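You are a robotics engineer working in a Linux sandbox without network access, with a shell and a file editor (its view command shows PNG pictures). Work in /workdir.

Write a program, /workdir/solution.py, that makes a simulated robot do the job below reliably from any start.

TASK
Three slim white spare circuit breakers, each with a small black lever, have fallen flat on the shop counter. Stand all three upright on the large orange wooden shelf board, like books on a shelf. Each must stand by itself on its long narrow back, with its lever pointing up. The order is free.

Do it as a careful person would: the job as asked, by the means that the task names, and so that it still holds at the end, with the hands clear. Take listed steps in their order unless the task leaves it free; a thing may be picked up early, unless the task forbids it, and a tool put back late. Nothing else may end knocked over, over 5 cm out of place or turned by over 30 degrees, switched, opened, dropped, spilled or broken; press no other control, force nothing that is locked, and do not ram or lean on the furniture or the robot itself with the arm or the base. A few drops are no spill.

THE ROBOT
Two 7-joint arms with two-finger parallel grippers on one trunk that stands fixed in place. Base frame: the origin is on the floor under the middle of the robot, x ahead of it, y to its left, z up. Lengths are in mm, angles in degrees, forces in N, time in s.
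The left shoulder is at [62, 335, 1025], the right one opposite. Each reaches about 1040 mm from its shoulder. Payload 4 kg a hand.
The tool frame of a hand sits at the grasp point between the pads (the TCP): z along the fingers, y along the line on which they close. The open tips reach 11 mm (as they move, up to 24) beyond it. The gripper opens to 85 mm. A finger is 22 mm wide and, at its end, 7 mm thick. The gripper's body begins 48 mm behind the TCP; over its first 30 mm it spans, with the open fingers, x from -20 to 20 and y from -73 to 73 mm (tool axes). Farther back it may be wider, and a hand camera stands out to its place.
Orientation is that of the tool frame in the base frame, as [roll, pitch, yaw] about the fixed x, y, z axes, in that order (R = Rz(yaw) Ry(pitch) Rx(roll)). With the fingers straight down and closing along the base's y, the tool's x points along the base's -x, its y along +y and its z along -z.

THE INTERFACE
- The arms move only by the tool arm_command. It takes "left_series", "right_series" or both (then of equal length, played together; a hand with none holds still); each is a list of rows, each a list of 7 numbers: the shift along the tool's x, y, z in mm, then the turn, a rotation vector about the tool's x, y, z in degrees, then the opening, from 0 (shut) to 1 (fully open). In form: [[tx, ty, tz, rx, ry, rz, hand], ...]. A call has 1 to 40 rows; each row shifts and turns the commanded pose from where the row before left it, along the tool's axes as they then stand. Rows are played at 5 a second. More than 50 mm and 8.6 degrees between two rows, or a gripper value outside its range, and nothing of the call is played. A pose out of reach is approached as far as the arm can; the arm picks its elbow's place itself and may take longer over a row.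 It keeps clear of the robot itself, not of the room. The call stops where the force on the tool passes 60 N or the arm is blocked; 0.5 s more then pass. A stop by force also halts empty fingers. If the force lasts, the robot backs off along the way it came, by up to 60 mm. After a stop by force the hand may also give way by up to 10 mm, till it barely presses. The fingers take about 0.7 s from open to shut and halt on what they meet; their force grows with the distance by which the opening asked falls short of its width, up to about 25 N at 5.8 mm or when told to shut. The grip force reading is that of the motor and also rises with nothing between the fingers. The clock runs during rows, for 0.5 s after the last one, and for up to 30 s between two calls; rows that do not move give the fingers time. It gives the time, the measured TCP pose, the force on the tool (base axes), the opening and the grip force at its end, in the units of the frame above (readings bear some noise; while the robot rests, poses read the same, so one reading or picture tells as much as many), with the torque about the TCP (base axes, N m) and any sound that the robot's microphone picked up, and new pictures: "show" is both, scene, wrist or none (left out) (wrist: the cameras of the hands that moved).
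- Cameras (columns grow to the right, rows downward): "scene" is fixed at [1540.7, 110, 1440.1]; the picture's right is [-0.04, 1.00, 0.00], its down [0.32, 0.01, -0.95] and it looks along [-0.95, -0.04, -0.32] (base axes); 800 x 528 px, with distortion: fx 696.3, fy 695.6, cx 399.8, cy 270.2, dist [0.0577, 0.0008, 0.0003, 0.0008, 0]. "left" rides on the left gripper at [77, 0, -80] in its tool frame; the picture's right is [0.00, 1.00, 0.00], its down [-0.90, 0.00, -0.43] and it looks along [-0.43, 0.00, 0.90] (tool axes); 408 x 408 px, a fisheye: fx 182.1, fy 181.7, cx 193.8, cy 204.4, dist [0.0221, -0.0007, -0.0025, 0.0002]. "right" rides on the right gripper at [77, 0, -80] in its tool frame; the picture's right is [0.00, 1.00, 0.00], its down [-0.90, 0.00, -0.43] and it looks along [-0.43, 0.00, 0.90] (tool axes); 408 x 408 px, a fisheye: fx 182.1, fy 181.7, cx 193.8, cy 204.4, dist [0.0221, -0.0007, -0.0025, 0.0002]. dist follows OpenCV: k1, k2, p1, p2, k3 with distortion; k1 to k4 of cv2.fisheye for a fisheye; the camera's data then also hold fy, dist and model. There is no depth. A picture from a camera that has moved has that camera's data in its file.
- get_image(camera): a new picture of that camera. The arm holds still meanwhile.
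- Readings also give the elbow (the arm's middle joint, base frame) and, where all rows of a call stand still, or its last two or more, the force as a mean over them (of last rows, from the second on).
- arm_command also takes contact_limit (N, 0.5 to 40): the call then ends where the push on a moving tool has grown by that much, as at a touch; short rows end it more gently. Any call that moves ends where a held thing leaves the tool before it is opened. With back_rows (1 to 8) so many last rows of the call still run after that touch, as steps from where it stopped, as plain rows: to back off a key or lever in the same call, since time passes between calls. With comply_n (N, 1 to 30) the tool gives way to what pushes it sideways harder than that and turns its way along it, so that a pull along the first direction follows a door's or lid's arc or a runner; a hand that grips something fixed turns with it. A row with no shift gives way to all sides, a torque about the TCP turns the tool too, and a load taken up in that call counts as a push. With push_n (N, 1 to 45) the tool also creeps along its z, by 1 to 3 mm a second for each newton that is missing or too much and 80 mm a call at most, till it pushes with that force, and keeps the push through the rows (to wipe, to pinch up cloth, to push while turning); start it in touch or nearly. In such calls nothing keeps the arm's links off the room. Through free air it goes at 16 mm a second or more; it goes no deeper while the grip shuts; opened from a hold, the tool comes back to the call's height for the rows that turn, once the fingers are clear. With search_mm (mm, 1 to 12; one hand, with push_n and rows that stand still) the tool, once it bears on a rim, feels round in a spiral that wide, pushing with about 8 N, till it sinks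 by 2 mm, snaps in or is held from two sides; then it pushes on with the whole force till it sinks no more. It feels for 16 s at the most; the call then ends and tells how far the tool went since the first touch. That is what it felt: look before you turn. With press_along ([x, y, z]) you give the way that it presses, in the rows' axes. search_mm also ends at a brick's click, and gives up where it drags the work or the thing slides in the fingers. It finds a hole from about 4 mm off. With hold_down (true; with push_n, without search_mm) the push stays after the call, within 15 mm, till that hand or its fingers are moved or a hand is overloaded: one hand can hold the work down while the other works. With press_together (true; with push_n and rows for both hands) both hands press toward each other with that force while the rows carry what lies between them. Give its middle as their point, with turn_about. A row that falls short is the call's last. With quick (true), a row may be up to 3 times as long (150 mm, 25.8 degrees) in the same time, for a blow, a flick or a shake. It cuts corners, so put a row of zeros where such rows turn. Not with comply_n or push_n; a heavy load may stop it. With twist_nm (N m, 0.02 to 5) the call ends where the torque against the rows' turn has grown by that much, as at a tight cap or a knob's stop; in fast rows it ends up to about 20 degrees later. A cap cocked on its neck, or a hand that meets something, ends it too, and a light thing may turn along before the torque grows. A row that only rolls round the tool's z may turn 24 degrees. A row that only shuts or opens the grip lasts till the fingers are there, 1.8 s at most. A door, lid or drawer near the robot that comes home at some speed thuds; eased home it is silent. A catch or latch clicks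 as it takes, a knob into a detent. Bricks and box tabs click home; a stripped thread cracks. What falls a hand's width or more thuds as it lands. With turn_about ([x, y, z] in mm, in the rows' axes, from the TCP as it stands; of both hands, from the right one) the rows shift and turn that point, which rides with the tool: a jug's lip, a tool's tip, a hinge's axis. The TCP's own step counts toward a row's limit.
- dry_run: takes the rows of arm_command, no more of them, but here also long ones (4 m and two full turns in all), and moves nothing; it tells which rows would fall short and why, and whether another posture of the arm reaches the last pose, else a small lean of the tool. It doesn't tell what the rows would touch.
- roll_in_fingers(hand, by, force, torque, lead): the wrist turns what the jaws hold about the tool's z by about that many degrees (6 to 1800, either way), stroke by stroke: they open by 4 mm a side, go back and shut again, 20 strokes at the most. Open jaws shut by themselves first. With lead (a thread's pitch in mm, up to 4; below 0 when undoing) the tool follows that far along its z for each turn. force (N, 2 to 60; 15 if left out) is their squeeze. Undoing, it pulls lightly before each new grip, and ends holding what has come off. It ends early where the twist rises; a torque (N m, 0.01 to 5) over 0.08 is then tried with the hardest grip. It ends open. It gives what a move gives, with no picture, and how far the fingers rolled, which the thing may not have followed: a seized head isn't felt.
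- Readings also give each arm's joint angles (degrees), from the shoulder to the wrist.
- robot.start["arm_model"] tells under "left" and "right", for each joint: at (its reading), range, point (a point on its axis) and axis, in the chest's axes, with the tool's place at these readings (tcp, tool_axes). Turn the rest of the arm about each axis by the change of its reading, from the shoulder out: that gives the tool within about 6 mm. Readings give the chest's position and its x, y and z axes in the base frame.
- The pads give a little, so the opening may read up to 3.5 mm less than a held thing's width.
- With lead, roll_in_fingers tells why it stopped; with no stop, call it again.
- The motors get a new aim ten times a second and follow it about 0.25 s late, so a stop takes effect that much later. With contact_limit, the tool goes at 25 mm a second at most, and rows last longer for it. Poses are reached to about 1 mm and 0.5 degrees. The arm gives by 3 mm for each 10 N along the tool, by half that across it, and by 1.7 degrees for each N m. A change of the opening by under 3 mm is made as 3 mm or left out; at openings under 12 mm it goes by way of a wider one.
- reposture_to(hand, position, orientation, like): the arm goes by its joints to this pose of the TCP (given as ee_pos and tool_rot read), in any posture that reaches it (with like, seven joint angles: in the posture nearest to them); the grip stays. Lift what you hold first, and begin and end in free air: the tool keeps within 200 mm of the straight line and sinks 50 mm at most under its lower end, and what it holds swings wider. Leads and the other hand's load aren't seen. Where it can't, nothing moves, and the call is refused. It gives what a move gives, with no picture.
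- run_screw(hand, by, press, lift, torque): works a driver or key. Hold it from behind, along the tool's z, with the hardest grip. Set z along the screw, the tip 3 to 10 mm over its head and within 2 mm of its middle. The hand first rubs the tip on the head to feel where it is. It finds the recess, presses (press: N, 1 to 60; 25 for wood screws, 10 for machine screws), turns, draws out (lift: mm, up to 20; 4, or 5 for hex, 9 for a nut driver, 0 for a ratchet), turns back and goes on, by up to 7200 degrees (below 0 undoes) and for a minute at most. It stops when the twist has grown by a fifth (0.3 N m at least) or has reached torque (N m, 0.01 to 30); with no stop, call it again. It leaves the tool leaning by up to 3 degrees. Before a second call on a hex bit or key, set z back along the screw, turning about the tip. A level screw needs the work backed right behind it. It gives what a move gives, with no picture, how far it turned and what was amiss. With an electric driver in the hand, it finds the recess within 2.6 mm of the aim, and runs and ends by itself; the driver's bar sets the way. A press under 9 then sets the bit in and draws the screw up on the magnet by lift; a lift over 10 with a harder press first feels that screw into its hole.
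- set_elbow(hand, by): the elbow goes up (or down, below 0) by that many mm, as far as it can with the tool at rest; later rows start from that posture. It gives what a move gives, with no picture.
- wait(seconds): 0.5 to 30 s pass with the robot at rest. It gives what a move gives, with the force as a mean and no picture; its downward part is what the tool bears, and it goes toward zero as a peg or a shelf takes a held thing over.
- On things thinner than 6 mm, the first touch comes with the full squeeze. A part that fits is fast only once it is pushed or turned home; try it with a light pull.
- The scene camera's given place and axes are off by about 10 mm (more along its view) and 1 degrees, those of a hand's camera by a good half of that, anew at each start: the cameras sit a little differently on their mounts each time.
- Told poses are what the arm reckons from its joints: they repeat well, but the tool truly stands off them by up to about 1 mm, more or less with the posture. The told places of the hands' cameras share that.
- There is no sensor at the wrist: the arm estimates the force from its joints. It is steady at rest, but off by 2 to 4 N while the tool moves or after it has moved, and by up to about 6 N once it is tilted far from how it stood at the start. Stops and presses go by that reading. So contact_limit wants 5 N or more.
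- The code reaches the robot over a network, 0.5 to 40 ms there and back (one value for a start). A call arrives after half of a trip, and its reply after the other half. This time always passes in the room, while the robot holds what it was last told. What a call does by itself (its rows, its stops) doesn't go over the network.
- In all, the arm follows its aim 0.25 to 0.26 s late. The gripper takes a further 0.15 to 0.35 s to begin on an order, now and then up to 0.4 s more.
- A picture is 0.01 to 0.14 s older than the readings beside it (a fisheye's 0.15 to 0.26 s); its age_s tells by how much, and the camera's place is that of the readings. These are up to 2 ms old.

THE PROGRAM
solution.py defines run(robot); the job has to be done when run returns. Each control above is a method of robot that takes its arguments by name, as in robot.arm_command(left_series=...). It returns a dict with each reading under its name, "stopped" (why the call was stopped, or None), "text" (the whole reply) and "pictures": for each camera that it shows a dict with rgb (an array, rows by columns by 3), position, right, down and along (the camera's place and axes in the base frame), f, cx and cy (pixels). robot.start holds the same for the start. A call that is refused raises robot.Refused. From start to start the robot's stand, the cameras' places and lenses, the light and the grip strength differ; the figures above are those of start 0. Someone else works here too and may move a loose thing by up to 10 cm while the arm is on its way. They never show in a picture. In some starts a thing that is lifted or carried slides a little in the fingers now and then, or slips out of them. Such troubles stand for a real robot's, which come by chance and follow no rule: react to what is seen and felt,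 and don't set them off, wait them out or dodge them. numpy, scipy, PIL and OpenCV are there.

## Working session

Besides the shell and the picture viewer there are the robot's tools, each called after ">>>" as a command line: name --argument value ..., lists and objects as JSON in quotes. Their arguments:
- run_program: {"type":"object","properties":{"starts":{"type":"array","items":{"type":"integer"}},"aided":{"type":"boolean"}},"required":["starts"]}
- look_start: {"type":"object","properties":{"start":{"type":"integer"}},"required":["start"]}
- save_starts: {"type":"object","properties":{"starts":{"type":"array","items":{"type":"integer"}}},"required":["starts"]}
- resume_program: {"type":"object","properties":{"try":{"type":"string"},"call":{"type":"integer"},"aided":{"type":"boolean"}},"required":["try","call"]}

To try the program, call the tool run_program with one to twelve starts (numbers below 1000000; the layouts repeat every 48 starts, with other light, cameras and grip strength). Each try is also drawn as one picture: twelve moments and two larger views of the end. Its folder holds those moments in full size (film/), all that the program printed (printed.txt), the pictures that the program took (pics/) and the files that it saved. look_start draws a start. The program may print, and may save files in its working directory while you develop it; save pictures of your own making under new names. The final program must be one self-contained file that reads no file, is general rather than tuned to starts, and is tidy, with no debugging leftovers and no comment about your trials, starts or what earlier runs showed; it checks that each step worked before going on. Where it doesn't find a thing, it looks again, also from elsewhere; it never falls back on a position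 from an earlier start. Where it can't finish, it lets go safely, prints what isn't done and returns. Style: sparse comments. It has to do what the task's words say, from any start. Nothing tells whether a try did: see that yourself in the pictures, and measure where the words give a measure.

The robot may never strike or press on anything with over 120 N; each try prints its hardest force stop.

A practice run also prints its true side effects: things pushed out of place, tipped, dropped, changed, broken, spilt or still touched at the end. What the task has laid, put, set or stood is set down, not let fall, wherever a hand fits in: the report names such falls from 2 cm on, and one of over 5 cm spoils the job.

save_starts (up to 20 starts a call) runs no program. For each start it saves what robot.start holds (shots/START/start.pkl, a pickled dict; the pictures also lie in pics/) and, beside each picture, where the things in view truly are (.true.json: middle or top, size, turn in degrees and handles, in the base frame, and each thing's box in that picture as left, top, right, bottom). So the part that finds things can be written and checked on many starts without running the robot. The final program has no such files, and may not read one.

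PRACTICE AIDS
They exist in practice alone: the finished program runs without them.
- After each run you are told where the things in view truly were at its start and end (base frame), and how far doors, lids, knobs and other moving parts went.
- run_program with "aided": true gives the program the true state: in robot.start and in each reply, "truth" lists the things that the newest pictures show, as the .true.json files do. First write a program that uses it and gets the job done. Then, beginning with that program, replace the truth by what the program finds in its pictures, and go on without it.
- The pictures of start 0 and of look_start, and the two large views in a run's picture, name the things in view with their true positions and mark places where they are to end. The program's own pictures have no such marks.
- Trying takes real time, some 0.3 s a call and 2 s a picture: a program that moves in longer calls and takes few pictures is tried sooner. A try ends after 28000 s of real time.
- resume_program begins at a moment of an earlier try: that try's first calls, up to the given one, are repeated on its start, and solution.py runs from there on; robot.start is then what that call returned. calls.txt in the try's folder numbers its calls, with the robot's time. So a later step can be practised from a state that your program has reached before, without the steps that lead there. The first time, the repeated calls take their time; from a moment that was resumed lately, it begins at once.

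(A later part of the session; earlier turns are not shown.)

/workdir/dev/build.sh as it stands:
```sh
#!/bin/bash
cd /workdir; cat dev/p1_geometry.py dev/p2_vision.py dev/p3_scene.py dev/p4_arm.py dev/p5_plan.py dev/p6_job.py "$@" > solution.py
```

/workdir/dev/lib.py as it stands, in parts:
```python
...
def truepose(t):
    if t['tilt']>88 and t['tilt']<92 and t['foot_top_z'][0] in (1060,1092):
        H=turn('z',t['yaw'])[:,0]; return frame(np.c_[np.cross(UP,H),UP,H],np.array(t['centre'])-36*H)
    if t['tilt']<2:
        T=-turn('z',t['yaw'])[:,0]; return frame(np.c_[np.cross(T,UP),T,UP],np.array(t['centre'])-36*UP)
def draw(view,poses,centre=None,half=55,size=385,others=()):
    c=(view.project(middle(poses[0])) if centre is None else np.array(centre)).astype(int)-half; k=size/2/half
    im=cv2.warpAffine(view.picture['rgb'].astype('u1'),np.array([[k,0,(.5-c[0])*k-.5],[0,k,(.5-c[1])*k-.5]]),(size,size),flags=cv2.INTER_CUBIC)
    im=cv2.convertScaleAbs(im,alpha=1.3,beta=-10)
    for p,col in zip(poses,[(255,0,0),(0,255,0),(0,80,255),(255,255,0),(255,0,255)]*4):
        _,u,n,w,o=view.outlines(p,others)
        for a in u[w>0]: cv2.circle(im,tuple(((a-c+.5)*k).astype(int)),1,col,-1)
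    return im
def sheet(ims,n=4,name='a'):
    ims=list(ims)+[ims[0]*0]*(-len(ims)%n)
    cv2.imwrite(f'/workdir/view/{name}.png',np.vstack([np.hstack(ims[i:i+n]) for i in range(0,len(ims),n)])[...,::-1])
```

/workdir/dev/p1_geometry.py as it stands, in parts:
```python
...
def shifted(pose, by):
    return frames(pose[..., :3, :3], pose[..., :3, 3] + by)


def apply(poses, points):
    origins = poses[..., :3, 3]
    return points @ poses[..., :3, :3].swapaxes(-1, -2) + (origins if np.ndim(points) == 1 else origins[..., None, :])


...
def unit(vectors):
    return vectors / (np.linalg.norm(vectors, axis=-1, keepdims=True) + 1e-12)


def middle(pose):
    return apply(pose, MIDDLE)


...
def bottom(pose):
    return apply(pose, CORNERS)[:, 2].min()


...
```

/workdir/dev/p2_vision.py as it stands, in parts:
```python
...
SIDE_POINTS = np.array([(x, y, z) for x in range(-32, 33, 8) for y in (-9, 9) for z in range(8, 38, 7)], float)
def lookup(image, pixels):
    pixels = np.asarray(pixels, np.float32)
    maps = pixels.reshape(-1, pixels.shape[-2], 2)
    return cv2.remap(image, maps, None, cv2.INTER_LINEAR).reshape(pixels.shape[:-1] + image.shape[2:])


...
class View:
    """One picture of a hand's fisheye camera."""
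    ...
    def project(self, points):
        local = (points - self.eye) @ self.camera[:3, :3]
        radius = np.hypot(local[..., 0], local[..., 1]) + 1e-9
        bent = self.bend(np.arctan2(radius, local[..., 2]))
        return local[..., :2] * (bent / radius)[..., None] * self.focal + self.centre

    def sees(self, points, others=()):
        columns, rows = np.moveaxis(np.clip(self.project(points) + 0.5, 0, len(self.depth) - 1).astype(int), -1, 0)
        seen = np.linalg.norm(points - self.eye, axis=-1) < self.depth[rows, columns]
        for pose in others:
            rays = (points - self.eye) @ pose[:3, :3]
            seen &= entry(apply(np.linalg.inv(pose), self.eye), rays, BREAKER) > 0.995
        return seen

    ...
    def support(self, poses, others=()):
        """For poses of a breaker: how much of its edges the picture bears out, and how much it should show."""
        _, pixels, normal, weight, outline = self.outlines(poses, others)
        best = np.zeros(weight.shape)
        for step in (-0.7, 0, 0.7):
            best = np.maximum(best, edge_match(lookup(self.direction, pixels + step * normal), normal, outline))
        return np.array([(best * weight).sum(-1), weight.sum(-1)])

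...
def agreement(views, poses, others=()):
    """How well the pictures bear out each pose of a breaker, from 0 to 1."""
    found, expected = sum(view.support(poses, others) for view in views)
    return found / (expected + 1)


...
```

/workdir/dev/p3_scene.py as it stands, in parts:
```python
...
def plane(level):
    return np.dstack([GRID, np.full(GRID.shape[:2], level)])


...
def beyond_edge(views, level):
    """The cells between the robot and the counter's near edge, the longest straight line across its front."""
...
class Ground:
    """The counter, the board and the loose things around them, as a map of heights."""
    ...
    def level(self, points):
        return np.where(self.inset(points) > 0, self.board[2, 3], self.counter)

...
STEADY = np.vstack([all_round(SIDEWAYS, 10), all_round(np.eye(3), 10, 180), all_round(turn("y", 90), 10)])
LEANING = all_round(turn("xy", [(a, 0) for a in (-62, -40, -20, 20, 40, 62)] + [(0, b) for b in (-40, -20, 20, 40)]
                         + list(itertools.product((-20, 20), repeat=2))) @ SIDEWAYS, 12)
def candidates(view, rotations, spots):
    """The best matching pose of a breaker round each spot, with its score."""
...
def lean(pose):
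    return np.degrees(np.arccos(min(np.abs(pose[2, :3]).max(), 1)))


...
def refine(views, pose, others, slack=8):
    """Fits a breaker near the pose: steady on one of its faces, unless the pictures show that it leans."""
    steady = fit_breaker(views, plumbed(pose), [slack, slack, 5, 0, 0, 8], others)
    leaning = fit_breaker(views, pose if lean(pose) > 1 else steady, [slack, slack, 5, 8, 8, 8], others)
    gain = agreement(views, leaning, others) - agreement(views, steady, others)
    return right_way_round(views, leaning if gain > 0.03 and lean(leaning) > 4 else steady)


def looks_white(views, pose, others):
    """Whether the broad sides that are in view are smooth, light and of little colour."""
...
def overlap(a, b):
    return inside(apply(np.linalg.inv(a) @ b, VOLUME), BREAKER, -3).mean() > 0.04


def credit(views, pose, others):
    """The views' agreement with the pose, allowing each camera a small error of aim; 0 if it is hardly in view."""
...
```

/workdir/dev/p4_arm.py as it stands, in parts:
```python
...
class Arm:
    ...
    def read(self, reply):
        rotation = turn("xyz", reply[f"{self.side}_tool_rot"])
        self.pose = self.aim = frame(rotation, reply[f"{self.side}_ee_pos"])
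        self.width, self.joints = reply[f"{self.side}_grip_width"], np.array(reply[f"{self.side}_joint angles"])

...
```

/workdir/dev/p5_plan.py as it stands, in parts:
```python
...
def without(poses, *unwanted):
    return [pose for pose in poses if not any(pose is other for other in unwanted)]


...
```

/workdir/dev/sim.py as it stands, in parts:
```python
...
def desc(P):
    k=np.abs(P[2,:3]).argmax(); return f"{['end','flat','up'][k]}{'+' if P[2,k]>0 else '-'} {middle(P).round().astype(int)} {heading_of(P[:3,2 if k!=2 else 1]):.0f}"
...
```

```bash
cd /workdir && cut -c1-200 runs/009_start0/log.txt | head -120
```

```text
    5 l [560, 430, 1282] t30 e0.2/0.1 w85.3 q[-15, 18, 21, 49, -35, 100, 59] F[-0.5, -0.4, 0.4] 
    11 r [580, -50, 1282] t28 e0.5/0.0 w85.3 q[34, 23, 13, 40, -9, 90, 5] F[0.6, -0.7, 0.8] 
    14 r [559, -231, 1282] t18 e1.0/0.2 w85.3 q[25, 20, 23, 41, -6, 102, -7] F[0.5, 0.3, -2.0] 
SURVEY #3 39s counter 1061.0 board [797.2, 306.7, 1092.1] 50.4 [196. 125.]
  B flat+ [649.6, -280.0, 1070.5] h-90 lean0 b1061.5 err [-0.3, 0.0, 1.5] true t90 y-90.0
  B flat+ [799.6, -239.4, 1069.9] h-90 lean0 b1060.9 err [-0.3, 0.6, 0.9] true t90 y-90.0
  B flat+ [849.0, -99.6, 1070.0] h-90 lean0 b1061.0 err [-1.0, 0.4, 1.0] true t90 y-90.0
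MOVE 6s done0 c8.7 right w65 q0.7 tilt 15>15 cam 0.3>0.3 | flat+ [649.6, -280.0, 1070.0] h-90 lean0 b1061.0 > flat+ [642.0, -216.0, 1070.0] h-105 lean0 b1061.0
    47 r [644, -282, 1136] t15 e1.3/0.5 w85.3 q[16, 28, 21, 56, -11, 83, 2] F[0.4, -0.2, -0.5] 
  AIM #4 flat+ [649.9, -280.1, 1070.0] h-90 lean0 b1061.0 err [-0.0, -0.1, 1.0] true t90 y-90.0
    48 r [647, -282, 1132] t15 e0.9/0.2 w85.3 q[16, 28, 22, 56, -10, 82, 2] F[-0.4, -0.7, -0.1] 
    51 r [660, -282, 1083] t15 e0.6/0.4 w85.3 q[17, 30, 23, 63, -12, 74, 4] F[0.4, 0.9, -0.5] 
    53 r [659, -283, 1086] t15 e2.5/0.6 w0.0 q[17, 30, 22, 63, -12, 74, 4] F[-0.3, 0.6, 3.5] 
  MISHAP take the fingers don't hold the breaker as they should
    56 r [659, -283, 1086] t15 e0.1/0.3 w85.3 q[17, 30, 22, 62, -12, 74, 4] F[0.1, 0.4, -1.0] 
    58 r [645, -282, 1137] t15 e2.4/0.0 w85.3 q[17, 28, 22, 56, -11, 82, 3] F[0.8, 0.6, 0.0] 
    62 r [581, -49, 1282] t28 e1.4/0.5 w84.8 q[34, 23, 13, 40, -8, 90, 5] F[-0.1, -0.5, -1.0] 
    65 r [560, -230, 1282] t18 e0.2/0.1 w84.8 q[25, 20, 23, 41, -7, 102, -7] F[0.6, 0.3, -0.8] 
SURVEY #7 27s counter 1061.0 board [796.5, 306.0, 1092.1] 50.2 [196. 125.]
  B flat+ [577.5, -265.3, 1071.8] h-89 lean0 b1062.8 err [-0.4, -0.2, 2.8] true t90 y-89.0
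  B flat+ [800.6, -240.0, 1069.5] h-90 lean0 b1060.5 err [0.6, -0.0, 0.5] true t90 y-90.0
  B flat+ [849.4, -99.8, 1070.0] h-90 lean0 b1061.0 err [-0.6, 0.2, 1.0] true t90 y-90.0
MOVE 5s done0 c8.7 right w65 q0.7 tilt 15>15 cam 0.3>0.3 | flat+ [577.5, -265.3, 1070.0] h-89 lean0 b1061.0 > flat+ [618.0, -216.0, 1070.0] h-105 lean0 b1061.0
    100 r [573, -268, 1137] t15 e0.7/0.3 w84.8 q[22, 17, 21, 72, -6, 77, -1] F[0.2, -0.3, -0.5] 
  AIM #8 flat+ [577.9, -264.8, 1070.2] h-89 lean0 b1061.2 err [0.0, 0.2, 1.2] true t90 y-89.0
    101 r [575, -268, 1132] t15 e0.9/0.3 w84.8 q[22, 18, 21, 72, -6, 76, -1] F[-0.7, 0.2, 0.2] 
    104 r [588, -266, 1084] t15 e0.6/0.2 w84.8 q[22, 20, 20, 78, -7, 68, 0] F[-0.5, 0.9, 0.3] 
    106 r [588, -266, 1084] t15 e0.7/0.2 w64.8 q[22, 20, 20, 78, -7, 68, 0] F[-0.7, 0.8, 0.4] 
    107 r [588, -266, 1102] t15 e0.3/0.0 w64.8 q[22, 19, 20, 76, -6, 71, -1] F[0.3, 1.0, -2.5] 
    110 r [627, -221, 1102] t15 e0.2/0.3 w64.8 q[28, 28, 25, 63, -6, 77, -22] F[0.7, -0.2, -1.8] 
    113 r [628, -221, 1084] t15 e14.6/0.0 w64.8 q[29, 28, 25, 66, -6, 74, -22] F[-0.1, 0.6, 0.0] stopped in row 13 (right hand): touch's line, as far along as the tool got
    115 r [628, -221, 1084] t15 e0.1/0.0 w85.3 q[29, 28, 25, 66, -6, 74, -22] F[-0.2, 0.6, -0.5] 
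    117 r [613, -218, 1137] t15 e1.0/0.1 w85.3 q[29, 26, 25, 59, -5, 83, -22] F[1.0, 0.0, -1.9] 
    120 r [580, -49, 1282] t28 e0.8/0.3 w85.3 q[33, 24, 13, 39, -8, 90, 5] F[-0.3, -0.7, -0.8] 
    123 r [561, -230, 1281] t18 e1.1/0.4 w85.3 q[23, 20, 20, 41, -6, 102, -7] F[0.5, 0.3, -0.1] 
SURVEY #11 1s counter 1061.1 board [796.5, 306.0, 1092.1] 50.2 [196. 125.]
  B flat+ [617.7, -216.6, 1070.2] h-105 lean0 b1061.2 err [0.1, -0.4, 1.2] true t90 y-105.0
  B flat+ [800.0, -239.8, 1070.6] h-90 lean0 b1061.6 err [-0.0, 0.2, 1.6] true t90 y-90.0
  B flat+ [849.4, -99.8, 1070.4] h-90 lean0 b1061.4 err [-0.6, 0.2, 1.4] true t90 y-90.0
MOVE 1s done0 c5.4 right w44 q1.3 tilt 30>60 cam -0.5>0.9 | flat+ [617.7, -216.6, 1070.1] h-105 lean0 b1061.1 > up+ [751.3, 251.8, 1122.1] h-130 lean0 b1092.1
    130 r [601, -281, 1135] t30 e0.9/0.4 w85.3 q[4, 28, 29, 62, -43, 94, -86] F[-0.4, 0.1, 0.3] 
  AIM #12 flat+ [618.3, -214.2, 1069.1] h-104 lean0 b1060.1 err [0.8, 2.0, 0.1] true t90 y-105.0
    132 r [602, -277, 1131] t30 e1.0/0.2 w64.5 q[5, 30, 31, 62, -44, 95, -85] F[-0.1, 0.0, 0.1] 
    135 r [609, -252, 1087] t30 e0.7/0.3 w64.5 q[8, 30, 30, 69, -44, 88, -83] F[-1.0, -0.8, 1.1] 
    136 r [609, -252, 1087] t30 e0.4/0.3 w44.0 q[8, 30, 30, 69, -44, 88, -83] F[-1.0, -0.7, 0.6] 
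    138 r [608, -251, 1123] t30 e1.1/0.0 w44.0 q[8, 30, 30, 63, -44, 93, -87] F[0.3, -0.1, -3.4] 
    150 r [722, 215, 1180] t60 e1.8/0.3 w44.0 q[39, 42, 12, 49, -39, 36, 36] F[0.4, -1.7, -0.7] 
  SEAT #13 up+ [734.1, 228.2, 1140.3] h-130 lean1 b1110.0 err [0.2, 0.4, -1.7] true t0 y50.0
    153 r [739, 237, 1171] t61 e0.6/0.3 w44.0 q[39, 46, 12, 43, -39, 35, 35] F[0.3, -0.5, -1.6] 
    156 r [739, 237, 1159] t62 e12.3/0.5 w44.0 q[39, 46, 11, 46, -39, 32, 37] F[1.5, -1.0, 0.5] stopped in row 11 (right hand): touch's line, as far along as the tool got
  SEAT #14 up+ [751.4, 251.8, 1119.5] h-130 lean1 b1089.2 err [0.3, 0.8, -2.5] true t2 y50.0
    159 r [739, 237, 1159] t61 e0.9/0.6 w64.5 q[39, 47, 11, 45, -39, 33, 36] F[0.7, -0.8, 0.3] 
    161 r [708, 200, 1185] t61 e0.5/0.1 w64.5 q[38, 38, 8, 56, -40, 31, 40] F[0.7, -0.6, 0.7] 
    165 r [580, -50, 1282] t28 e0.4/0.3 w85.3 q[41, 24, 30, 41, -18, 90, 9] F[-0.6, 0.1, -1.8] 
    168 r [560, -230, 1282] t18 e0.7/0.4 w85.3 q[31, 21, 36, 41, -13, 103, -4] F[-0.9, 0.4, 0.1] 
    196 l [560, 200, 1282] t25 e0.4/0.1 w85.3 q[22, 14, 14, 52, -8, 90, 10] F[-0.7, 1.4, -0.3] 
    199 l [470, 400, 1283] t12 e0.7/0.3 w85.3 q[4, 10, 23, 53, -8, 106, 15] F[-0.2, 0.3, 1.3] 
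    202 r [679, -150, 1282] t45 e1.2/0.2 w85.3 q[38, 17, 33, 61, -16, 59, 8] F[0.1, 0.0, -0.3] 
    206 r [561, -400, 1283] t25 e1.6/0.4 w85.3 q[23, 14, 44, 55, -11, 90, 1] F[-0.5, 0.8, -0.2] 
    209 l [560, 431, 1281] t30 e1.2/0.1 w85.3 q[-14, 18, 22, 49, -35, 100, 59] F[-1.9, 0.9, -0.6] 
    213 r [582, -50, 1282] t28 e1.8/0.4 w85.3 q[40, 24, 28, 40, -17, 91, 8] F[0.2, -1.3, -1.1] 
    216 r [560, -230, 1282] t18 e0.3/0.2 w85.3 q[32, 21, 37, 41, -14, 103, -3] F[0.7, 0.1, -0.4] 
  THOROUGH
SURVEY #24 83s counter 1060.6 board [797.2, 306.4, 1092.1] 50.4 [196. 125.]
  B flat+ [800.1, -240.1, 1070.1] h-90 lean0 b1061.1 err [0.0, -0.1, 1.1] true t90 y-90.0
  B flat+ [849.1, -100.2, 1070.1] h-90 lean0 b1061.1 err [-0.9, -0.2, 1.1] true t90 y-90.0
MOVE 3s done0 c9.1 right w65 q0.9 tilt 45>45 cam 0.7>0.7 | flat+ [800.1, -240.1, 1069.6] h-90 lean0 b1060.6 > flat+ [666.0, -216.0, 1069.6] h-105 lean0 b1060.6
    250 r [770, -243, 1122] t45 e0.8/0.1 w85.3 q[30, 29, 34, 75, -19, 36, 4] F[0.6, 0.6, -0.2] 
  AIM #25 flat+ [799.0, -240.1, 1070.1] h-90 lean0 b1061.1 err [-1.0, -0.1, 1.1] true t90 y-90.0
    251 r [772, -243, 1120] t45 e0.9/0.1 w85.3 q[30, 29, 34, 75, -19, 36, 5] F[0.4, 0.5, 0.2] 
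    254 r [806, -242, 1084] t45 e1.5/0.1 w85.3 q[26, 35, 31, 72, -22, 33, 6] F[-0.1, 1.3, 0.4] 
    255 r [806, -242, 1083] t45 e0.6/0.0 w85.3 q[26, 35, 31, 72, -22, 33, 6] F[0.6, 1.2, 0.2] 
    257 r [806, -241, 1083] t45 e0.7/0.1 w65.1 q[26, 35, 31, 72, -22, 33, 6] F[0.8, 0.7, -0.2] 
    259 r [806, -241, 1102] t45 e0.2/0.0 w65.1 q[26, 34, 32, 69, -21, 36, 5] F[-0.2, 0.3, -2.0] 
    262 r [674, -221, 1101] t45 e0.4/0.4 w65.1 q[62, 26, 60, 92, -6, 33, -24] F[2.7, 0.3, -2.2] 
    265 r [674, -221, 1083] t45 e13.5/0.1 w65.1 q[61, 27, 59, 94, -6, 30, -24] F[0.9, 0.9, 0.8] stopped in row 12 (right hand): touch's line, as far along as the tool got
    267 r [674, -221, 1083] t45 e0.1/0.0 w85.3 q[61, 27, 59, 94, -6, 30, -24] F[1.1, 0.8, 0.7] 
    269 r [636, -212, 1122] t45 e0.3/0.0 w85.3 q[73, 22, 67, 94, 0, 35, -29] F[0.4, 0.5, -1.3] 
    272 r [581, -49, 1282] t28 e1.3/0.4 w85.3 q[46, 25, 41, 40, -25, 92, 12] F[0.1, -0.9, 0.5] 
    276 r [560, -230, 1282] t18 e0.5/0.4 w85.3 q[38, 23, 52, 42, -21, 104, 1] F[-0.4, 0.6, -0.7] 
    305 l [560, 200, 1283] t25 e0.7/0.3 w85.3 q[22, 14, 15, 52, -8, 90, 10] F[-1.5, -0.9, 0.6] 
    309 l [470, 400, 1281] t12 e1.0/0.4 w85.3 q[5, 10, 24, 52, -8, 107, 15] F[-0.2, -0.6, 0.9] 
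    312 r [681, -150, 1282] t45 e0.6/0.2 w85.3 q[45, 19, 47, 61, -23, 61, 12] F[0.6, 0.2, -1.2] 
    316 r [560, -400, 1282] t25 e0.7/0.2 w85.3 q[32, 16, 60, 56, -17, 91, 4] F[1.4, 0.7, -0.6] 
    318 l [560, 430, 1282] t30 e0.4/0.1 w85.3 q[-14, 18, 23, 49, -36, 100, 59] F[-1.8, -0.4, 2.1] 
    323 r [580, -50, 1281] t28 e1.0/0.3 w85.3 q[47, 25, 44, 41, -26, 92, 12] F[0.3, -0.7, -0.1] 
    326 r [561, -230, 1282] t18 e0.7/0.3 w85.3 q[38, 23, 52, 42, -21, 104, 1] F[0.4, -0.1, -1.7] 
  THOROUGH
SURVEY #35 86s counter 1060.9 board [796.8, 305.7, 1092.1] 50.4 [196. 125.]
  B flat+ [668.0, -217.5, 1070.6] h-104 lean0 b1061.6 err [-0.5, -0.3, 1.6] true t90 y-104.0
  B flat+ [849.3, -100.0, 1069.9] h-90 lean0 b1060.9 err [-0.7, -0.0, 0.9] true t90 y-90.0
  B flat- [815.0, -723.0, 1085.9] h-88 lean29 b1057.6 err [148.1, -505.9, 15.7] true t90 y-104.0
MOVE 1s done0 c5.5 right w44 q1.3 tilt 30>60 cam -0.5>0.9 | flat+ [668.0, -217.5, 1069.9] h-104 lean0 b1060.9 > up+ [751.8, 251.3, 1122.1] h-130 lean0 b1092.1
    362 r [651, -282, 1135] t30 e0.6/0.3 w85.3 q[8, 40, 49, 47, -60, 106, -86] F[0.2, -0.6, 0.1] 
  AIM #36 flat+ [669.0, -215.7, 1069.0] h-104 lean0 b1060.0 err [0.6, 1.5, -0.0] true t90 y-104.0
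    363 r [654, -278, 1130] t30 e0.3/0.4 w64.5 q[9, 41, 51, 48, -62, 106, -84] F[-0.6, -1.0, 0.4] 
    366 r [660, -254, 1087] t30 e0.4/0.2 w64.5 q[13, 42, 50, 55, -60, 100, -82] F[0.3, -1.0, 2.1] 
    368 r [660, -254, 1087] t30 e0.6/0.3 w44.0 q[13, 42, 50, 55, -60, 100, -82] F[0.5, -1.0, 2.4] 
    370 r [660, -254, 1106] t30 e0.7/0.1 w44.0 q[12, 42, 50, 51, -61, 102, -84] F[0.5, -1.3, -1.7] 
    381 r [722, 214, 1180] t60 e1.1/0.1 w44.0 q[49, 44, 39, 50, -65, 44, 46] F[0.8, -0.1, -0.4] 
  SEAT #37 up+ [733.2, 227.8, 1139.7] h-130 lean1 b1109.5 err [0.3, -0.1, -2.3] true t0 y51.0
    384 r [740, 237, 1172] t61 e0.8/0.1 w44.0 q[48, 49, 39, 43, -66, 43, 44] F[-0.7, -0.8, -1.8] 
    387 r [740, 237, 1160] t62 e11.3/0.4 w44.0 q[48, 48, 37, 46, -67, 40, 47] F[-0.1, -0.3, 1.5] stopped in row 10 (right hand): touch's line, as far along as the tool got
  SEAT #38 up+ [752.5, 251.6, 1118.3] h-130 lean0 b1088.3 err [0.5, 0.6, -3.7] true t2 y51.0
    390 r [740, 237, 1160] t62 e0.0/0.0 w64.5 q[48, 49, 37, 46, -67, 40, 47] F[-0.3, -0.3, 1.0] 
    392 r [708, 200, 1186] t61 e1.2/0.5 w64.5 q[50, 40, 36, 56, -66, 40, 51] F[2.0, 0.7, -0.2] 
    396 r [579, -50, 1282] t28 e1.2/0.3 w85.3 q[52, 27, 57, 42, -34, 93, 16] F[-0.2, -0.7, 0.9] 
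    399 r [560, -230, 1282] t18 e0.4/0.4 w85.3 q[41, 25, 64, 41, -29, 106, 4] F[-0.5, 1.1, -1.4] 
    424 l [560, 199, 1282] t25 e0.7/0.2 w85.3 q[23, 14, 15, 53, -8, 90, 10] F[-2.6, -0.2, 1.3] 
    427 l [470, 400, 1283] t12 e0.7/0.3 w85.3 q[5, 10, 24, 53, -8, 106, 15] F[-1.3, 0.3, -0.4] 
    430 r [680, -150, 1282] t45 e0.5/0.3 w85.3 q[52, 22, 62, 61, -33, 63, 18] F[-0.1, 0.2, -0.4] 
    434 r [559, -400, 1282] t25 e0.8/0.1 w85.3 q[38, 18, 72, 56, -23, 92, 8] F[-0.4, 1.7, -0.6] 
    437 l [560, 430, 1282] t30 e0.5/0.3 w85.3 q[-14, 18, 23, 49, -36, 100, 59] F[-2.7, -0.1, 0.9] 
    441 r [580, -49, 1283] t28 e1.2/0.1 w85.3 q[51, 27, 56, 41, -35, 94, 16] F[0.0, 0.1, -0.8] 
    444 r [559, -231, 1282] t18 e1.1/0.2 w85.3 q[42, 24, 65, 42, -28, 105, 4] F[1.4, 0.5, -0.6] 
  THOROUGH
SURVEY #48 73s counter 1060.4 board [797.5, 305.9, 1092.1] 50.5 [196. 125.]
  B flat+ [849.3, -99.9, 1069.7] h-90 lean0 b1060.7 err [-0.7, 0.1, 0.7] true t90 y-90.0
  B flat- [814.9, -722.2, 1086.7] h-85 lean28 b1058.8 err [-34.6, -622.0, 16.2] true t90 y-90.0
MOVE 3s done0 c9.3 right w65 q0.9 tilt 45>45 cam 0.7>0.7 | flat+ [849.3, -99.9, 1069.4] h-90 lean0 b1060.4 > flat+ [666.0, -216.0, 1069.4] h-105 lean0 b1060.4
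```

```bash
cd /workdir && grep -v '^    ' runs/009_start3/log.txt | cut -c1-220
```

```text
SURVEY #3 41s counter 1061.1 board [748.2, 305.7, 1092.2] 50.4 [195. 124.]
  B flat+ [600.5, -280.6, 1070.4] h-90 lean0 b1061.4 err [0.5, -0.6, 1.4] true t90 y-90.0
  B flat+ [750.7, -240.5, 1070.1] h-90 lean0 b1061.1 err [0.7, -0.5, 1.1] true t90 y-90.0
  B flat+ [800.5, -100.6, 1069.8] h-90 lean0 b1060.8 err [0.4, -0.6, 0.8] true t90 y-90.0
MOVE 6s done0 c8.6 right w65 q0.7 tilt 15>15 cam 0.3>0.3 | flat+ [600.5, -280.6, 1070.1] h-90 lean0 b1061.1 > flat+ [570.0, -192.0, 1070.1] h-90 lean0 b1061.1
  AIM #4 flat+ [600.3, -281.2, 1069.0] h-90 lean0 b1060.0 err [0.3, -1.2, -0.0] true t90 y-90.0
SURVEY #7 1s counter 1060.5 board [748.2, 306.1, 1092.2] 50.5 [195. 124.]
  B flat+ [569.7, -191.2, 1069.7] h-90 lean0 b1060.7 err [0.8, -1.2, 0.7] true t90 y-90.0
  B flat+ [750.7, -240.1, 1069.8] h-90 lean0 b1060.8 err [0.7, -0.1, 0.8] true t90 y-90.0
  B flat+ [800.3, -100.2, 1069.7] h-90 lean0 b1060.7 err [0.3, -0.2, 0.7] true t90 y-90.0
MOVE 1s done0 c5.4 right w44 q1.3 tilt 30>60 cam -0.5>0.9 | flat+ [569.7, -191.2, 1069.5] h-90 lean0 b1060.5 > up+ [703.6, 251.9, 1122.2] h-129 lean0 b1092.2
  AIM #8 flat+ [569.3, -192.3, 1068.6] h-90 lean0 b1059.6 err [0.4, -2.3, -0.4] true t90 y-90.0
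  SEAT #9 up+ [683.0, 228.2, 1139.6] h-129 lean1 b1109.3 err [2.0, -1.8, -1.4] true t1 y51.0
  SEAT #10 up+ [703.1, 252.2, 1119.4] h-129 lean0 b1089.1 err [1.1, -1.8, -2.6] true t1 y51.0
  THOROUGH
SURVEY #20 87s counter 1060.1 board [748.1, 306.1, 1092.2] 50.4 [195. 124.]
  B flat+ [750.5, -240.6, 1069.5] h-90 lean0 b1060.5 err [0.5, -0.6, 0.5] true t90 y-90.0
  B flat+ [802.7, -101.0, 1068.7] h-90 lean0 b1059.7 err [2.7, -1.0, -0.3] true t90 y-90.0
  B flat+ [793.7, -105.0, 1082.7] h-91 lean0 b1073.7 err [-6.4, -5.0, 13.7] true t90 y-90.0
MOVE 4s done0 c8.8 right w65 q0.8 tilt 30>30 cam 0.5>0.5 | flat+ [750.5, -240.6, 1069.1] h-90 lean0 b1060.1 > flat+ [666.0, -216.0, 1069.1] h-105 lean0 b1060.1
  AIM #21 flat+ [749.7, -242.3, 1069.4] h-90 lean0 b1060.4 err [-0.3, -2.3, 0.4] true t90 y-90.0
  THOROUGH
SURVEY #31 89s counter 1060.2 board [747.6, 305.5, 1092.2] 50.4 [195. 124.]
  B flat+ [667.8, -214.9, 1069.6] h-106 lean0 b1060.6 err [0.2, -0.7, 0.6] true t90 y-106.0
  B flat+ [800.3, -101.1, 1068.9] h-90 lean0 b1059.9 err [0.3, -1.1, -0.1] true t90 y-90.0
MOVE 0s done0 c5.3 right w44 q1.3 tilt 30>60 cam -0.5>0.9 | flat+ [667.8, -214.9, 1069.2] h-106 lean0 b1060.2 > up+ [702.8, 251.4, 1122.2] h-130 lean0 b1092.2
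  AIM #32 flat+ [667.9, -214.7, 1067.9] h-106 lean0 b1058.9 err [0.3, -0.5, -1.1] true t90 y-106.0
  SEAT #33 up+ [682.6, 227.3, 1138.7] h-130 lean1 b1108.6 err [1.7, -1.6, -3.3] true t0 y51.0
  SEAT #34 up+ [703.7, 252.1, 1117.3] h-129 lean1 b1087.0 err [1.7, -0.9, -4.7] true t1 y51.0
  THOROUGH
SURVEY #44 79s counter 1059.6 board [748.1, 306.1, 1092.2] 50.5 [195. 124.]
  B flat+ [800.2, -100.1, 1069.7] h-90 lean0 b1060.7 err [0.1, -0.1, 0.7] true t90 y-90.0
MOVE 1s done0 c9.0 right w65 q0.9 tilt 45>45 cam 0.7>0.7 | flat+ [800.2, -100.1, 1068.6] h-90 lean0 b1059.6 > flat+ [738.0, -144.0, 1068.6] h-120 lean0 b1059.6
  AIM #45 flat+ [799.8, -103.0, 1068.8] h-90 lean0 b1059.8 err [-0.2, -3.0, -0.2] true t90 y-90.0
  THOROUGH
SURVEY #55 77s counter 1059.7 board [748.3, 306.4, 1092.2] 50.4 [195. 124.]
  B flat+ [738.5, -142.0, 1069.4] h-121 lean0 b1060.4 err [0.4, -1.2, 0.4] true t90 y-96.0
MOVE 0s done0 c5.6 right w44 q1.3 tilt 30>60 cam -0.5>0.9 | flat+ [738.5, -142.0, 1068.7] h-121 lean0 b1059.7 > up+ [703.6, 252.2, 1122.2] h-130 lean0 b1092.2
  AIM #56 flat+ [738.7, -143.8, 1068.5] h-121 lean0 b1059.5 err [0.6, -3.0, -0.5] true t90 y-96.0
  SEAT #57 up+ [682.5, 228.6, 1140.2] h-129 lean0 b1110.0 err [1.5, -2.4, -1.8] true t0 y51.0
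  SEAT #58 up+ [703.2, 253.1, 1118.9] h-130 lean0 b1088.8 err [2.2, -1.9, -3.1] true t0 y50.0
  THOROUGH
SURVEY #68 75s counter 1059.6 board [747.5, 306.0, 1092.2] 50.5 [195. 124.]
NO MOVE
  THOROUGH
SURVEY #78 84s counter 1059.6 board [748.0, 306.1, 1092.2] 50.4 [195. 124.]
NO MOVE
```

```bash
cd /workdir && dev/build.sh && cat >> dev/sim.py <<'E'
def load(run):
    L=pickle.load(open(glob.glob(f'/workdir/runs/{run}*')[0]+'/log.pkl','rb')); M={e['side']:e['mount'] for e in L}
    class Lazy(dict):
        def __missing__(s,i): e=L[i]; s[i]=View(e['pic'],e['tool'],M[e['side']],e['width']); return s[i]
    return L,Lazy()
def truths(L,idx): return list({tuple(t['centre']):t for i in idx for t in L[i]['truth'] if 'breaker' in t['name']}.values())
E
cat > dev/t11.py <<'E'
exec(open('dev/sim.py').read())
ims=[]
for run,idx in (('009_start0',(21,22,23)),('009_start3',(41,42,43))):
    L,V=load(run); views=[V[i] for i in idx]
    T=[truepose(t) for t in truths(L,idx)]; T=[t for t in T if t is not None]
    for P in T:
        O=[o for o in T if o is not P]
        Q=refine(views,P,O)
        print(desc(P),'agree',[round(float(agreement([v],P,O)),2) for v in views],'refined',desc(Q),'%.2f'%agreement(views,Q,O),'credit %.2f'%credit(views,Q,O),looks_white(views,Q,O))
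        if P[2,2]>.9 and len(ims)<6:
            ims+=[draw(v,[Q],half=35,size=300) for v in views]
sheet(ims,3)
E
python dev/t11.py
```

```text
flat+ [ 850 -100 1069] -90 agree [0.43, 0.63, 0.6] refined flat+ [ 849 -100 1070] -90 0.59 credit 0.59 True
flat+ [ 800 -240 1069] -90 agree [0.0, 0.52, 0.66] refined flat+ [ 801 -240 1070] -90 0.62 credit 0.63 True
up+ [ 751  252 1122] -130 agree [0.62, 0.71, 0.0] refined up+ [ 751  252 1123] -129 0.69 credit 0.00 False
flat+ [ 800 -100 1069] -90 agree [0.4, 0.62, 0.59] refined flat+ [ 801 -100 1069] -90 0.58 credit 0.60 True
up+ [ 701  254 1122] -129 agree [0.55, 0.58, 0.0] refined up+ [ 702  253 1123] -130 0.60 credit 0.00 False
up+ [ 713  268 1122] -129 agree [0.45, 0.56, 0.0] refined up+ [ 714  268 1122] -130 0.53 credit 0.54 True
```

View /workdir/view/a.png

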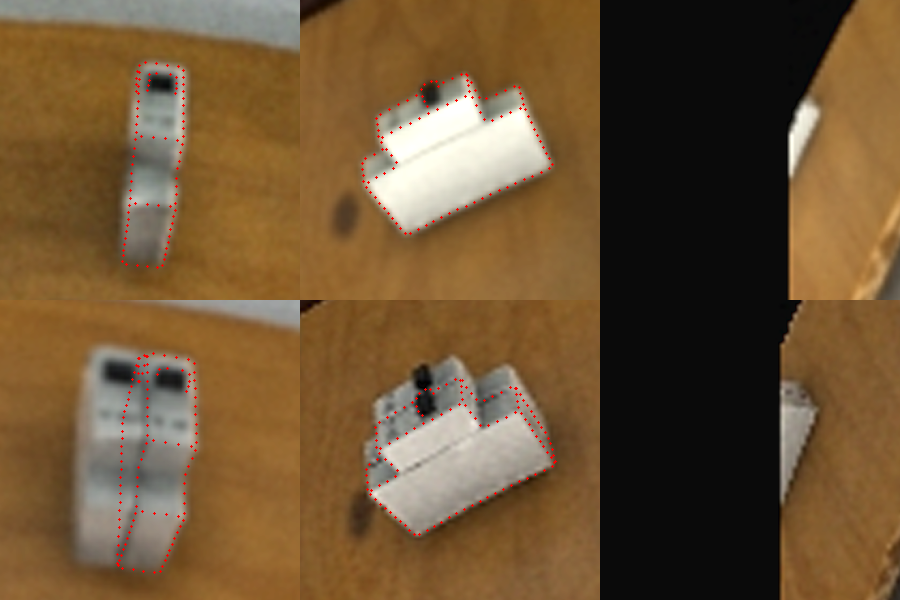

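```bash
cd /workdir && cat > dev/t12.py <<'E'
exec(open('dev/sim.py').read())
def ground_of(L,V,i):
    c,b,h=L[i]['ground']; return Ground(c,beyond_edge([V[k] for k in range(3)],c),b,h)
def pool_of(views,ground):
    spots=plane(0)[10::20,10::20][~ground.off[10::20,10::20]]; spots[:,2]=ground.level(spots); pool=[]
    for rotations in (STEADY,LEANING):
        g=[guess for view in views for guess in candidates(view,rotations,spots[view.sees(spots)&(np.linalg.norm(spots-view.eye,axis=1)<500)])]
        g=[p for _,p in sorted(g,key=lambda x:-x[0])[:300]]
        pool+=[refine(views,p,[]) for p in g[:60]+g[60:300:3]]
    return pool
out=[]
run=sys.argv[1]
L,V=load(run); G=None
S=[i for i,e in enumerate(L) if 'ground' in e]
for i in S[int(sys.argv[2])::int(sys.argv[3])]:
    G=G or ground_of(L,V,i)
    idx=[i-2,i-1,i]; views=[V[k] for k in idx]
    out.append((run,idx,pool_of(views,G)))
pickle.dump(out,open(f'dev/pool_{run}.pkl','wb'))
E
(python dev/t12.py 009_start0 1 2 & python dev/t12.py 009_start3 0 2; wait); ls dev/pool*
```

```text
dev/pool_009_start0.pkl
dev/pool_009_start3.pkl
```

```bash
cd /workdir && cat > dev/t13.py <<'E'
exec(open('dev/sim.py').read())
def whiteness(views,pose,others):
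    good=[]; parts=[]
    for view in views:
        eye=apply(np.linalg.inv(pose),view.eye)
        points=apply(pose,SIDE_POINTS[unit(eye-SIDE_POINTS)[:,1]*SIDE_POINTS[:,1]>9*0.35]); points=points[view.sees(points,others)]
        if len(points)>5:
            px=view.project(points); red,_,blue=lookup(view.rgb,px).T; grey=lookup(view.grey,px)
            parts.append(np.c_[np.linalg.norm(lookup(view.slope,px),axis=1)/(grey+.05),blue/(red+1),grey])
    if not parts: return np.zeros(3)
    p=np.vstack(parts); return np.array([np.percentile(p[:,0],70),np.percentile(p[:,1],30),np.percentile(p[:,2],30)])
def cred(views,pose,others):
    aims=np.array(list(itertools.product((-0.006,0,0.006),repeat=2))); totals=np.zeros(2); n=0
    for view in views:
        shifts=aims@view.camera[:3,:2].T*np.linalg.norm(middle(pose)-view.eye)
        found,expected=view.support(shifted(pose,shifts),others); best=(found/(expected+1)).argmax()
        lost=sum(view.support(o,without(others,o))[0]-view.support(o,without(others,o)+[pose])[0] for o in others if np.linalg.norm(middle(o)-middle(pose))<120)
        totals+=np.array([found[best]-lost,expected[best]])*expected[best]; n+=expected[best]>12
    return totals[0]/(totals[1]+60),n
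for f in sys.argv[1:]:
  for run,idx,pool in pickle.load(open(f,'rb')):
    L,V=load(run); views=[V[k] for k in idx]; T=truths(L,idx); c,b,h=L[idx[-1]]['ground']; G=Ground(c,None,b,h)
    pool=[p for p in pool if bottom(p)-G.level(middle(p))<26 and bottom(p)-c>-12]
    print(run,idx,len(pool),'truths',len(T)); found=[]
    for k in range(5):
        m=[cred(views,p,found) for p in pool]; j=np.argmax([a-0.02*(lean(p)>1) for (a,_),p in zip(m,pool)]); P=pool[j]
        e=min(np.linalg.norm(apply(P,np.array([0,0,36.]))-t['centre']) for t in T)
        print('   ','TRUE ' if e<6 else 'false','%.2f'%m[j][0],'n',m[j][1],desc(P),'lean %.0f gap %.0f'%(lean(P),bottom(P)-G.level(middle(P))),whiteness(views,P,found))
        if e<6: found.append(P)
        pool=[p for p in pool if not overlap(p,P)]
        if not pool: break
E
python dev/t13.py dev/pool_009_start0.pkl > /tmp/a.txt & python dev/t13.py dev/pool_009_start3.pkl >/tmp/b.txt; wait; cat /tmp/a.txt /tmp/b.txt
```

```text
009_start0 [4, 5, 6] 264 truths 3
    TRUE  0.72 n 1 flat+ [ 577 -265 1072] -89 lean 0 gap 2 [0.78 0.93 1.07]
    TRUE  0.64 n 2 flat+ [ 801 -240 1069] -90 lean 0 gap -0 [0.36 0.93 1.11]
    TRUE  0.59 n 3 flat+ [ 849 -100 1070] -90 lean 0 gap 0 [0.96 0.92 1.07]
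    false 0.47 n 1 up- [ 687 -534 1101] -21 lean 24 gap 1 [0. 0. 0.]
    false 0.45 n 1 up- [ 767  542 1090] 152 lean 44 gap -5 [0. 0. 0.]
009_start0 [21, 22, 23] 269 truths 3
    TRUE  0.69 n 2 up+ [ 751  252 1123] -130 lean 0 gap 1 [2.5  0.92 1.38]
    TRUE  0.63 n 2 flat+ [ 801 -240 1070] -90 lean 0 gap 1 [0.41 0.93 1.07]
    TRUE  0.59 n 3 flat+ [ 849 -100 1071] -90 lean 0 gap 1 [0.72 0.92 1.05]
    false 0.45 n 1 flat+ [ 764  547 1094] 49 lean 43 gap -1 [3.4  1.03 1.14]
    false 0.45 n 1 flat- [ 717  510 1106] 4 lean 41 gap 10 [4.03 1.04 1.13]
009_start0 [45, 46, 47] 259 truths 3
    TRUE  0.60 n 3 flat+ [ 850 -100 1070] -90 lean 0 gap 0 [0.75 0.92 1.06]
    TRUE  0.56 n 2 up+ [ 751  251 1125] -129 lean 0 gap 2 [2.44 0.92 1.36]
    TRUE  0.61 n 2 up+ [ 763  267 1123] -129 lean 0 gap 1 [0. 0. 0.]
    false 0.46 n 1 up- [ 689 -537 1101] -19 lean 28 gap 2 [0. 0. 0.]
    false 0.45 n 1 up- [ 611 -449 1110] 77 lean 27 gap 11 [0. 0. 0.]
009_start0 [69, 70, 71] 267 truths 3
    TRUE  0.57 n 2 up+ [ 751  250 1124] -129 lean 0 gap 2 [2.47 0.92 1.38]
    TRUE  0.44 n 2 end- [ 768  284 1132] -41 lean 0 gap -0 [9.93 0.85 0.78]
    false 0.42 n 1 end+ [ 915  536 1108] 55 lean 0 gap 8 [1.55 0.96 0.75]
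    false 0.41 n 1 flat+ [ 752 -576 1087] -13 lean 0 gap 18 [5.49 1.02 0.96]
    false 0.41 n 1 flat+ [ 726  521 1076] 12 lean 0 gap 7 [3.53 1.04 1.13]
009_start3 [0, 1, 2] 269 truths 3
    TRUE  0.77 n 1 flat+ [ 601 -281 1070] -90 lean 0 gap 0 [0.6  1.   1.08]
    TRUE  0.64 n 2 flat+ [ 751 -241 1070] -90 lean 0 gap -0 [0.45 1.   1.15]
    TRUE  0.59 n 3 flat+ [ 801 -101 1070] -90 lean 0 gap -0 [0.65 0.98 1.1 ]
    false 0.45 n 1 flat- [ 549 -522 1089] -119 lean 37 gap -7 [2.37 1.04 0.77]
    false 0.41 n 1 flat+ [ 694  562 1091] -85 lean 0 gap 21 [2.93 0.98 1.07]
009_start3 [17, 18, 19] 269 truths 3
    TRUE  0.70 n 2 up+ [ 702  254 1123] -129 lean 0 gap 0 [2.93 0.89 1.02]
    TRUE  0.64 n 2 flat+ [ 751 -240 1070] -90 lean 0 gap 1 [0.55 1.   1.13]
    TRUE  0.60 n 3 flat+ [ 800 -100 1070] -90 lean 0 gap 0 [0.72 0.98 1.08]
    false 0.47 n 1 up- [ 696 -520 1096] -8 lean 40 gap 1 [0. 0. 0.]
    false 0.44 n 1 up- [ 447 -301 1089] 0 lean 0 gap -12 [0.69 0.88 1.03]
009_start3 [41, 42, 43] 268 truths 3
    TRUE  0.60 n 3 flat+ [ 801 -100 1069] -90 lean 0 gap 1 [0.76 0.98 1.08]
    TRUE  0.52 n 2 up+ [ 702  253 1123] -130 lean 0 gap 1 [3.01 0.89 1.02]
    TRUE  0.52 n 2 up+ [ 714  268 1122] -129 lean 0 gap -1 [0. 0. 0.]
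    false 0.45 n 1 up- [ 572 -463 1097] 65 lean 28 gap -2 [0. 0. 0.]
    false 0.42 n 1 flat+ [ 531 -534 1078] -89 lean 0 gap 10 [2.89 1.03 0.67]
009_start3 [65, 66, 67] 274 truths 3
    TRUE  0.50 n 2 up+ [ 725  284 1122] -129 lean 0 gap -0 [6.18 0.91 0.97]
    TRUE  0.46 n 2 up+ [ 702  255 1123] -130 lean 0 gap 1 [3.02 0.89 1.03]
    false 0.44 n 1 up- [ 456 -253 1102] -1 lean 0 gap 1 [2.86 0.86 0.95]
    false 0.43 n 1 flat+ [ 710 -594 1069] -7 lean 0 gap 1 [4.17 1.08 1.03]
    false 0.43 n 1 up- [ 564 -458 1100] 75 lean 28 gap 1 [0. 0. 0.]
```

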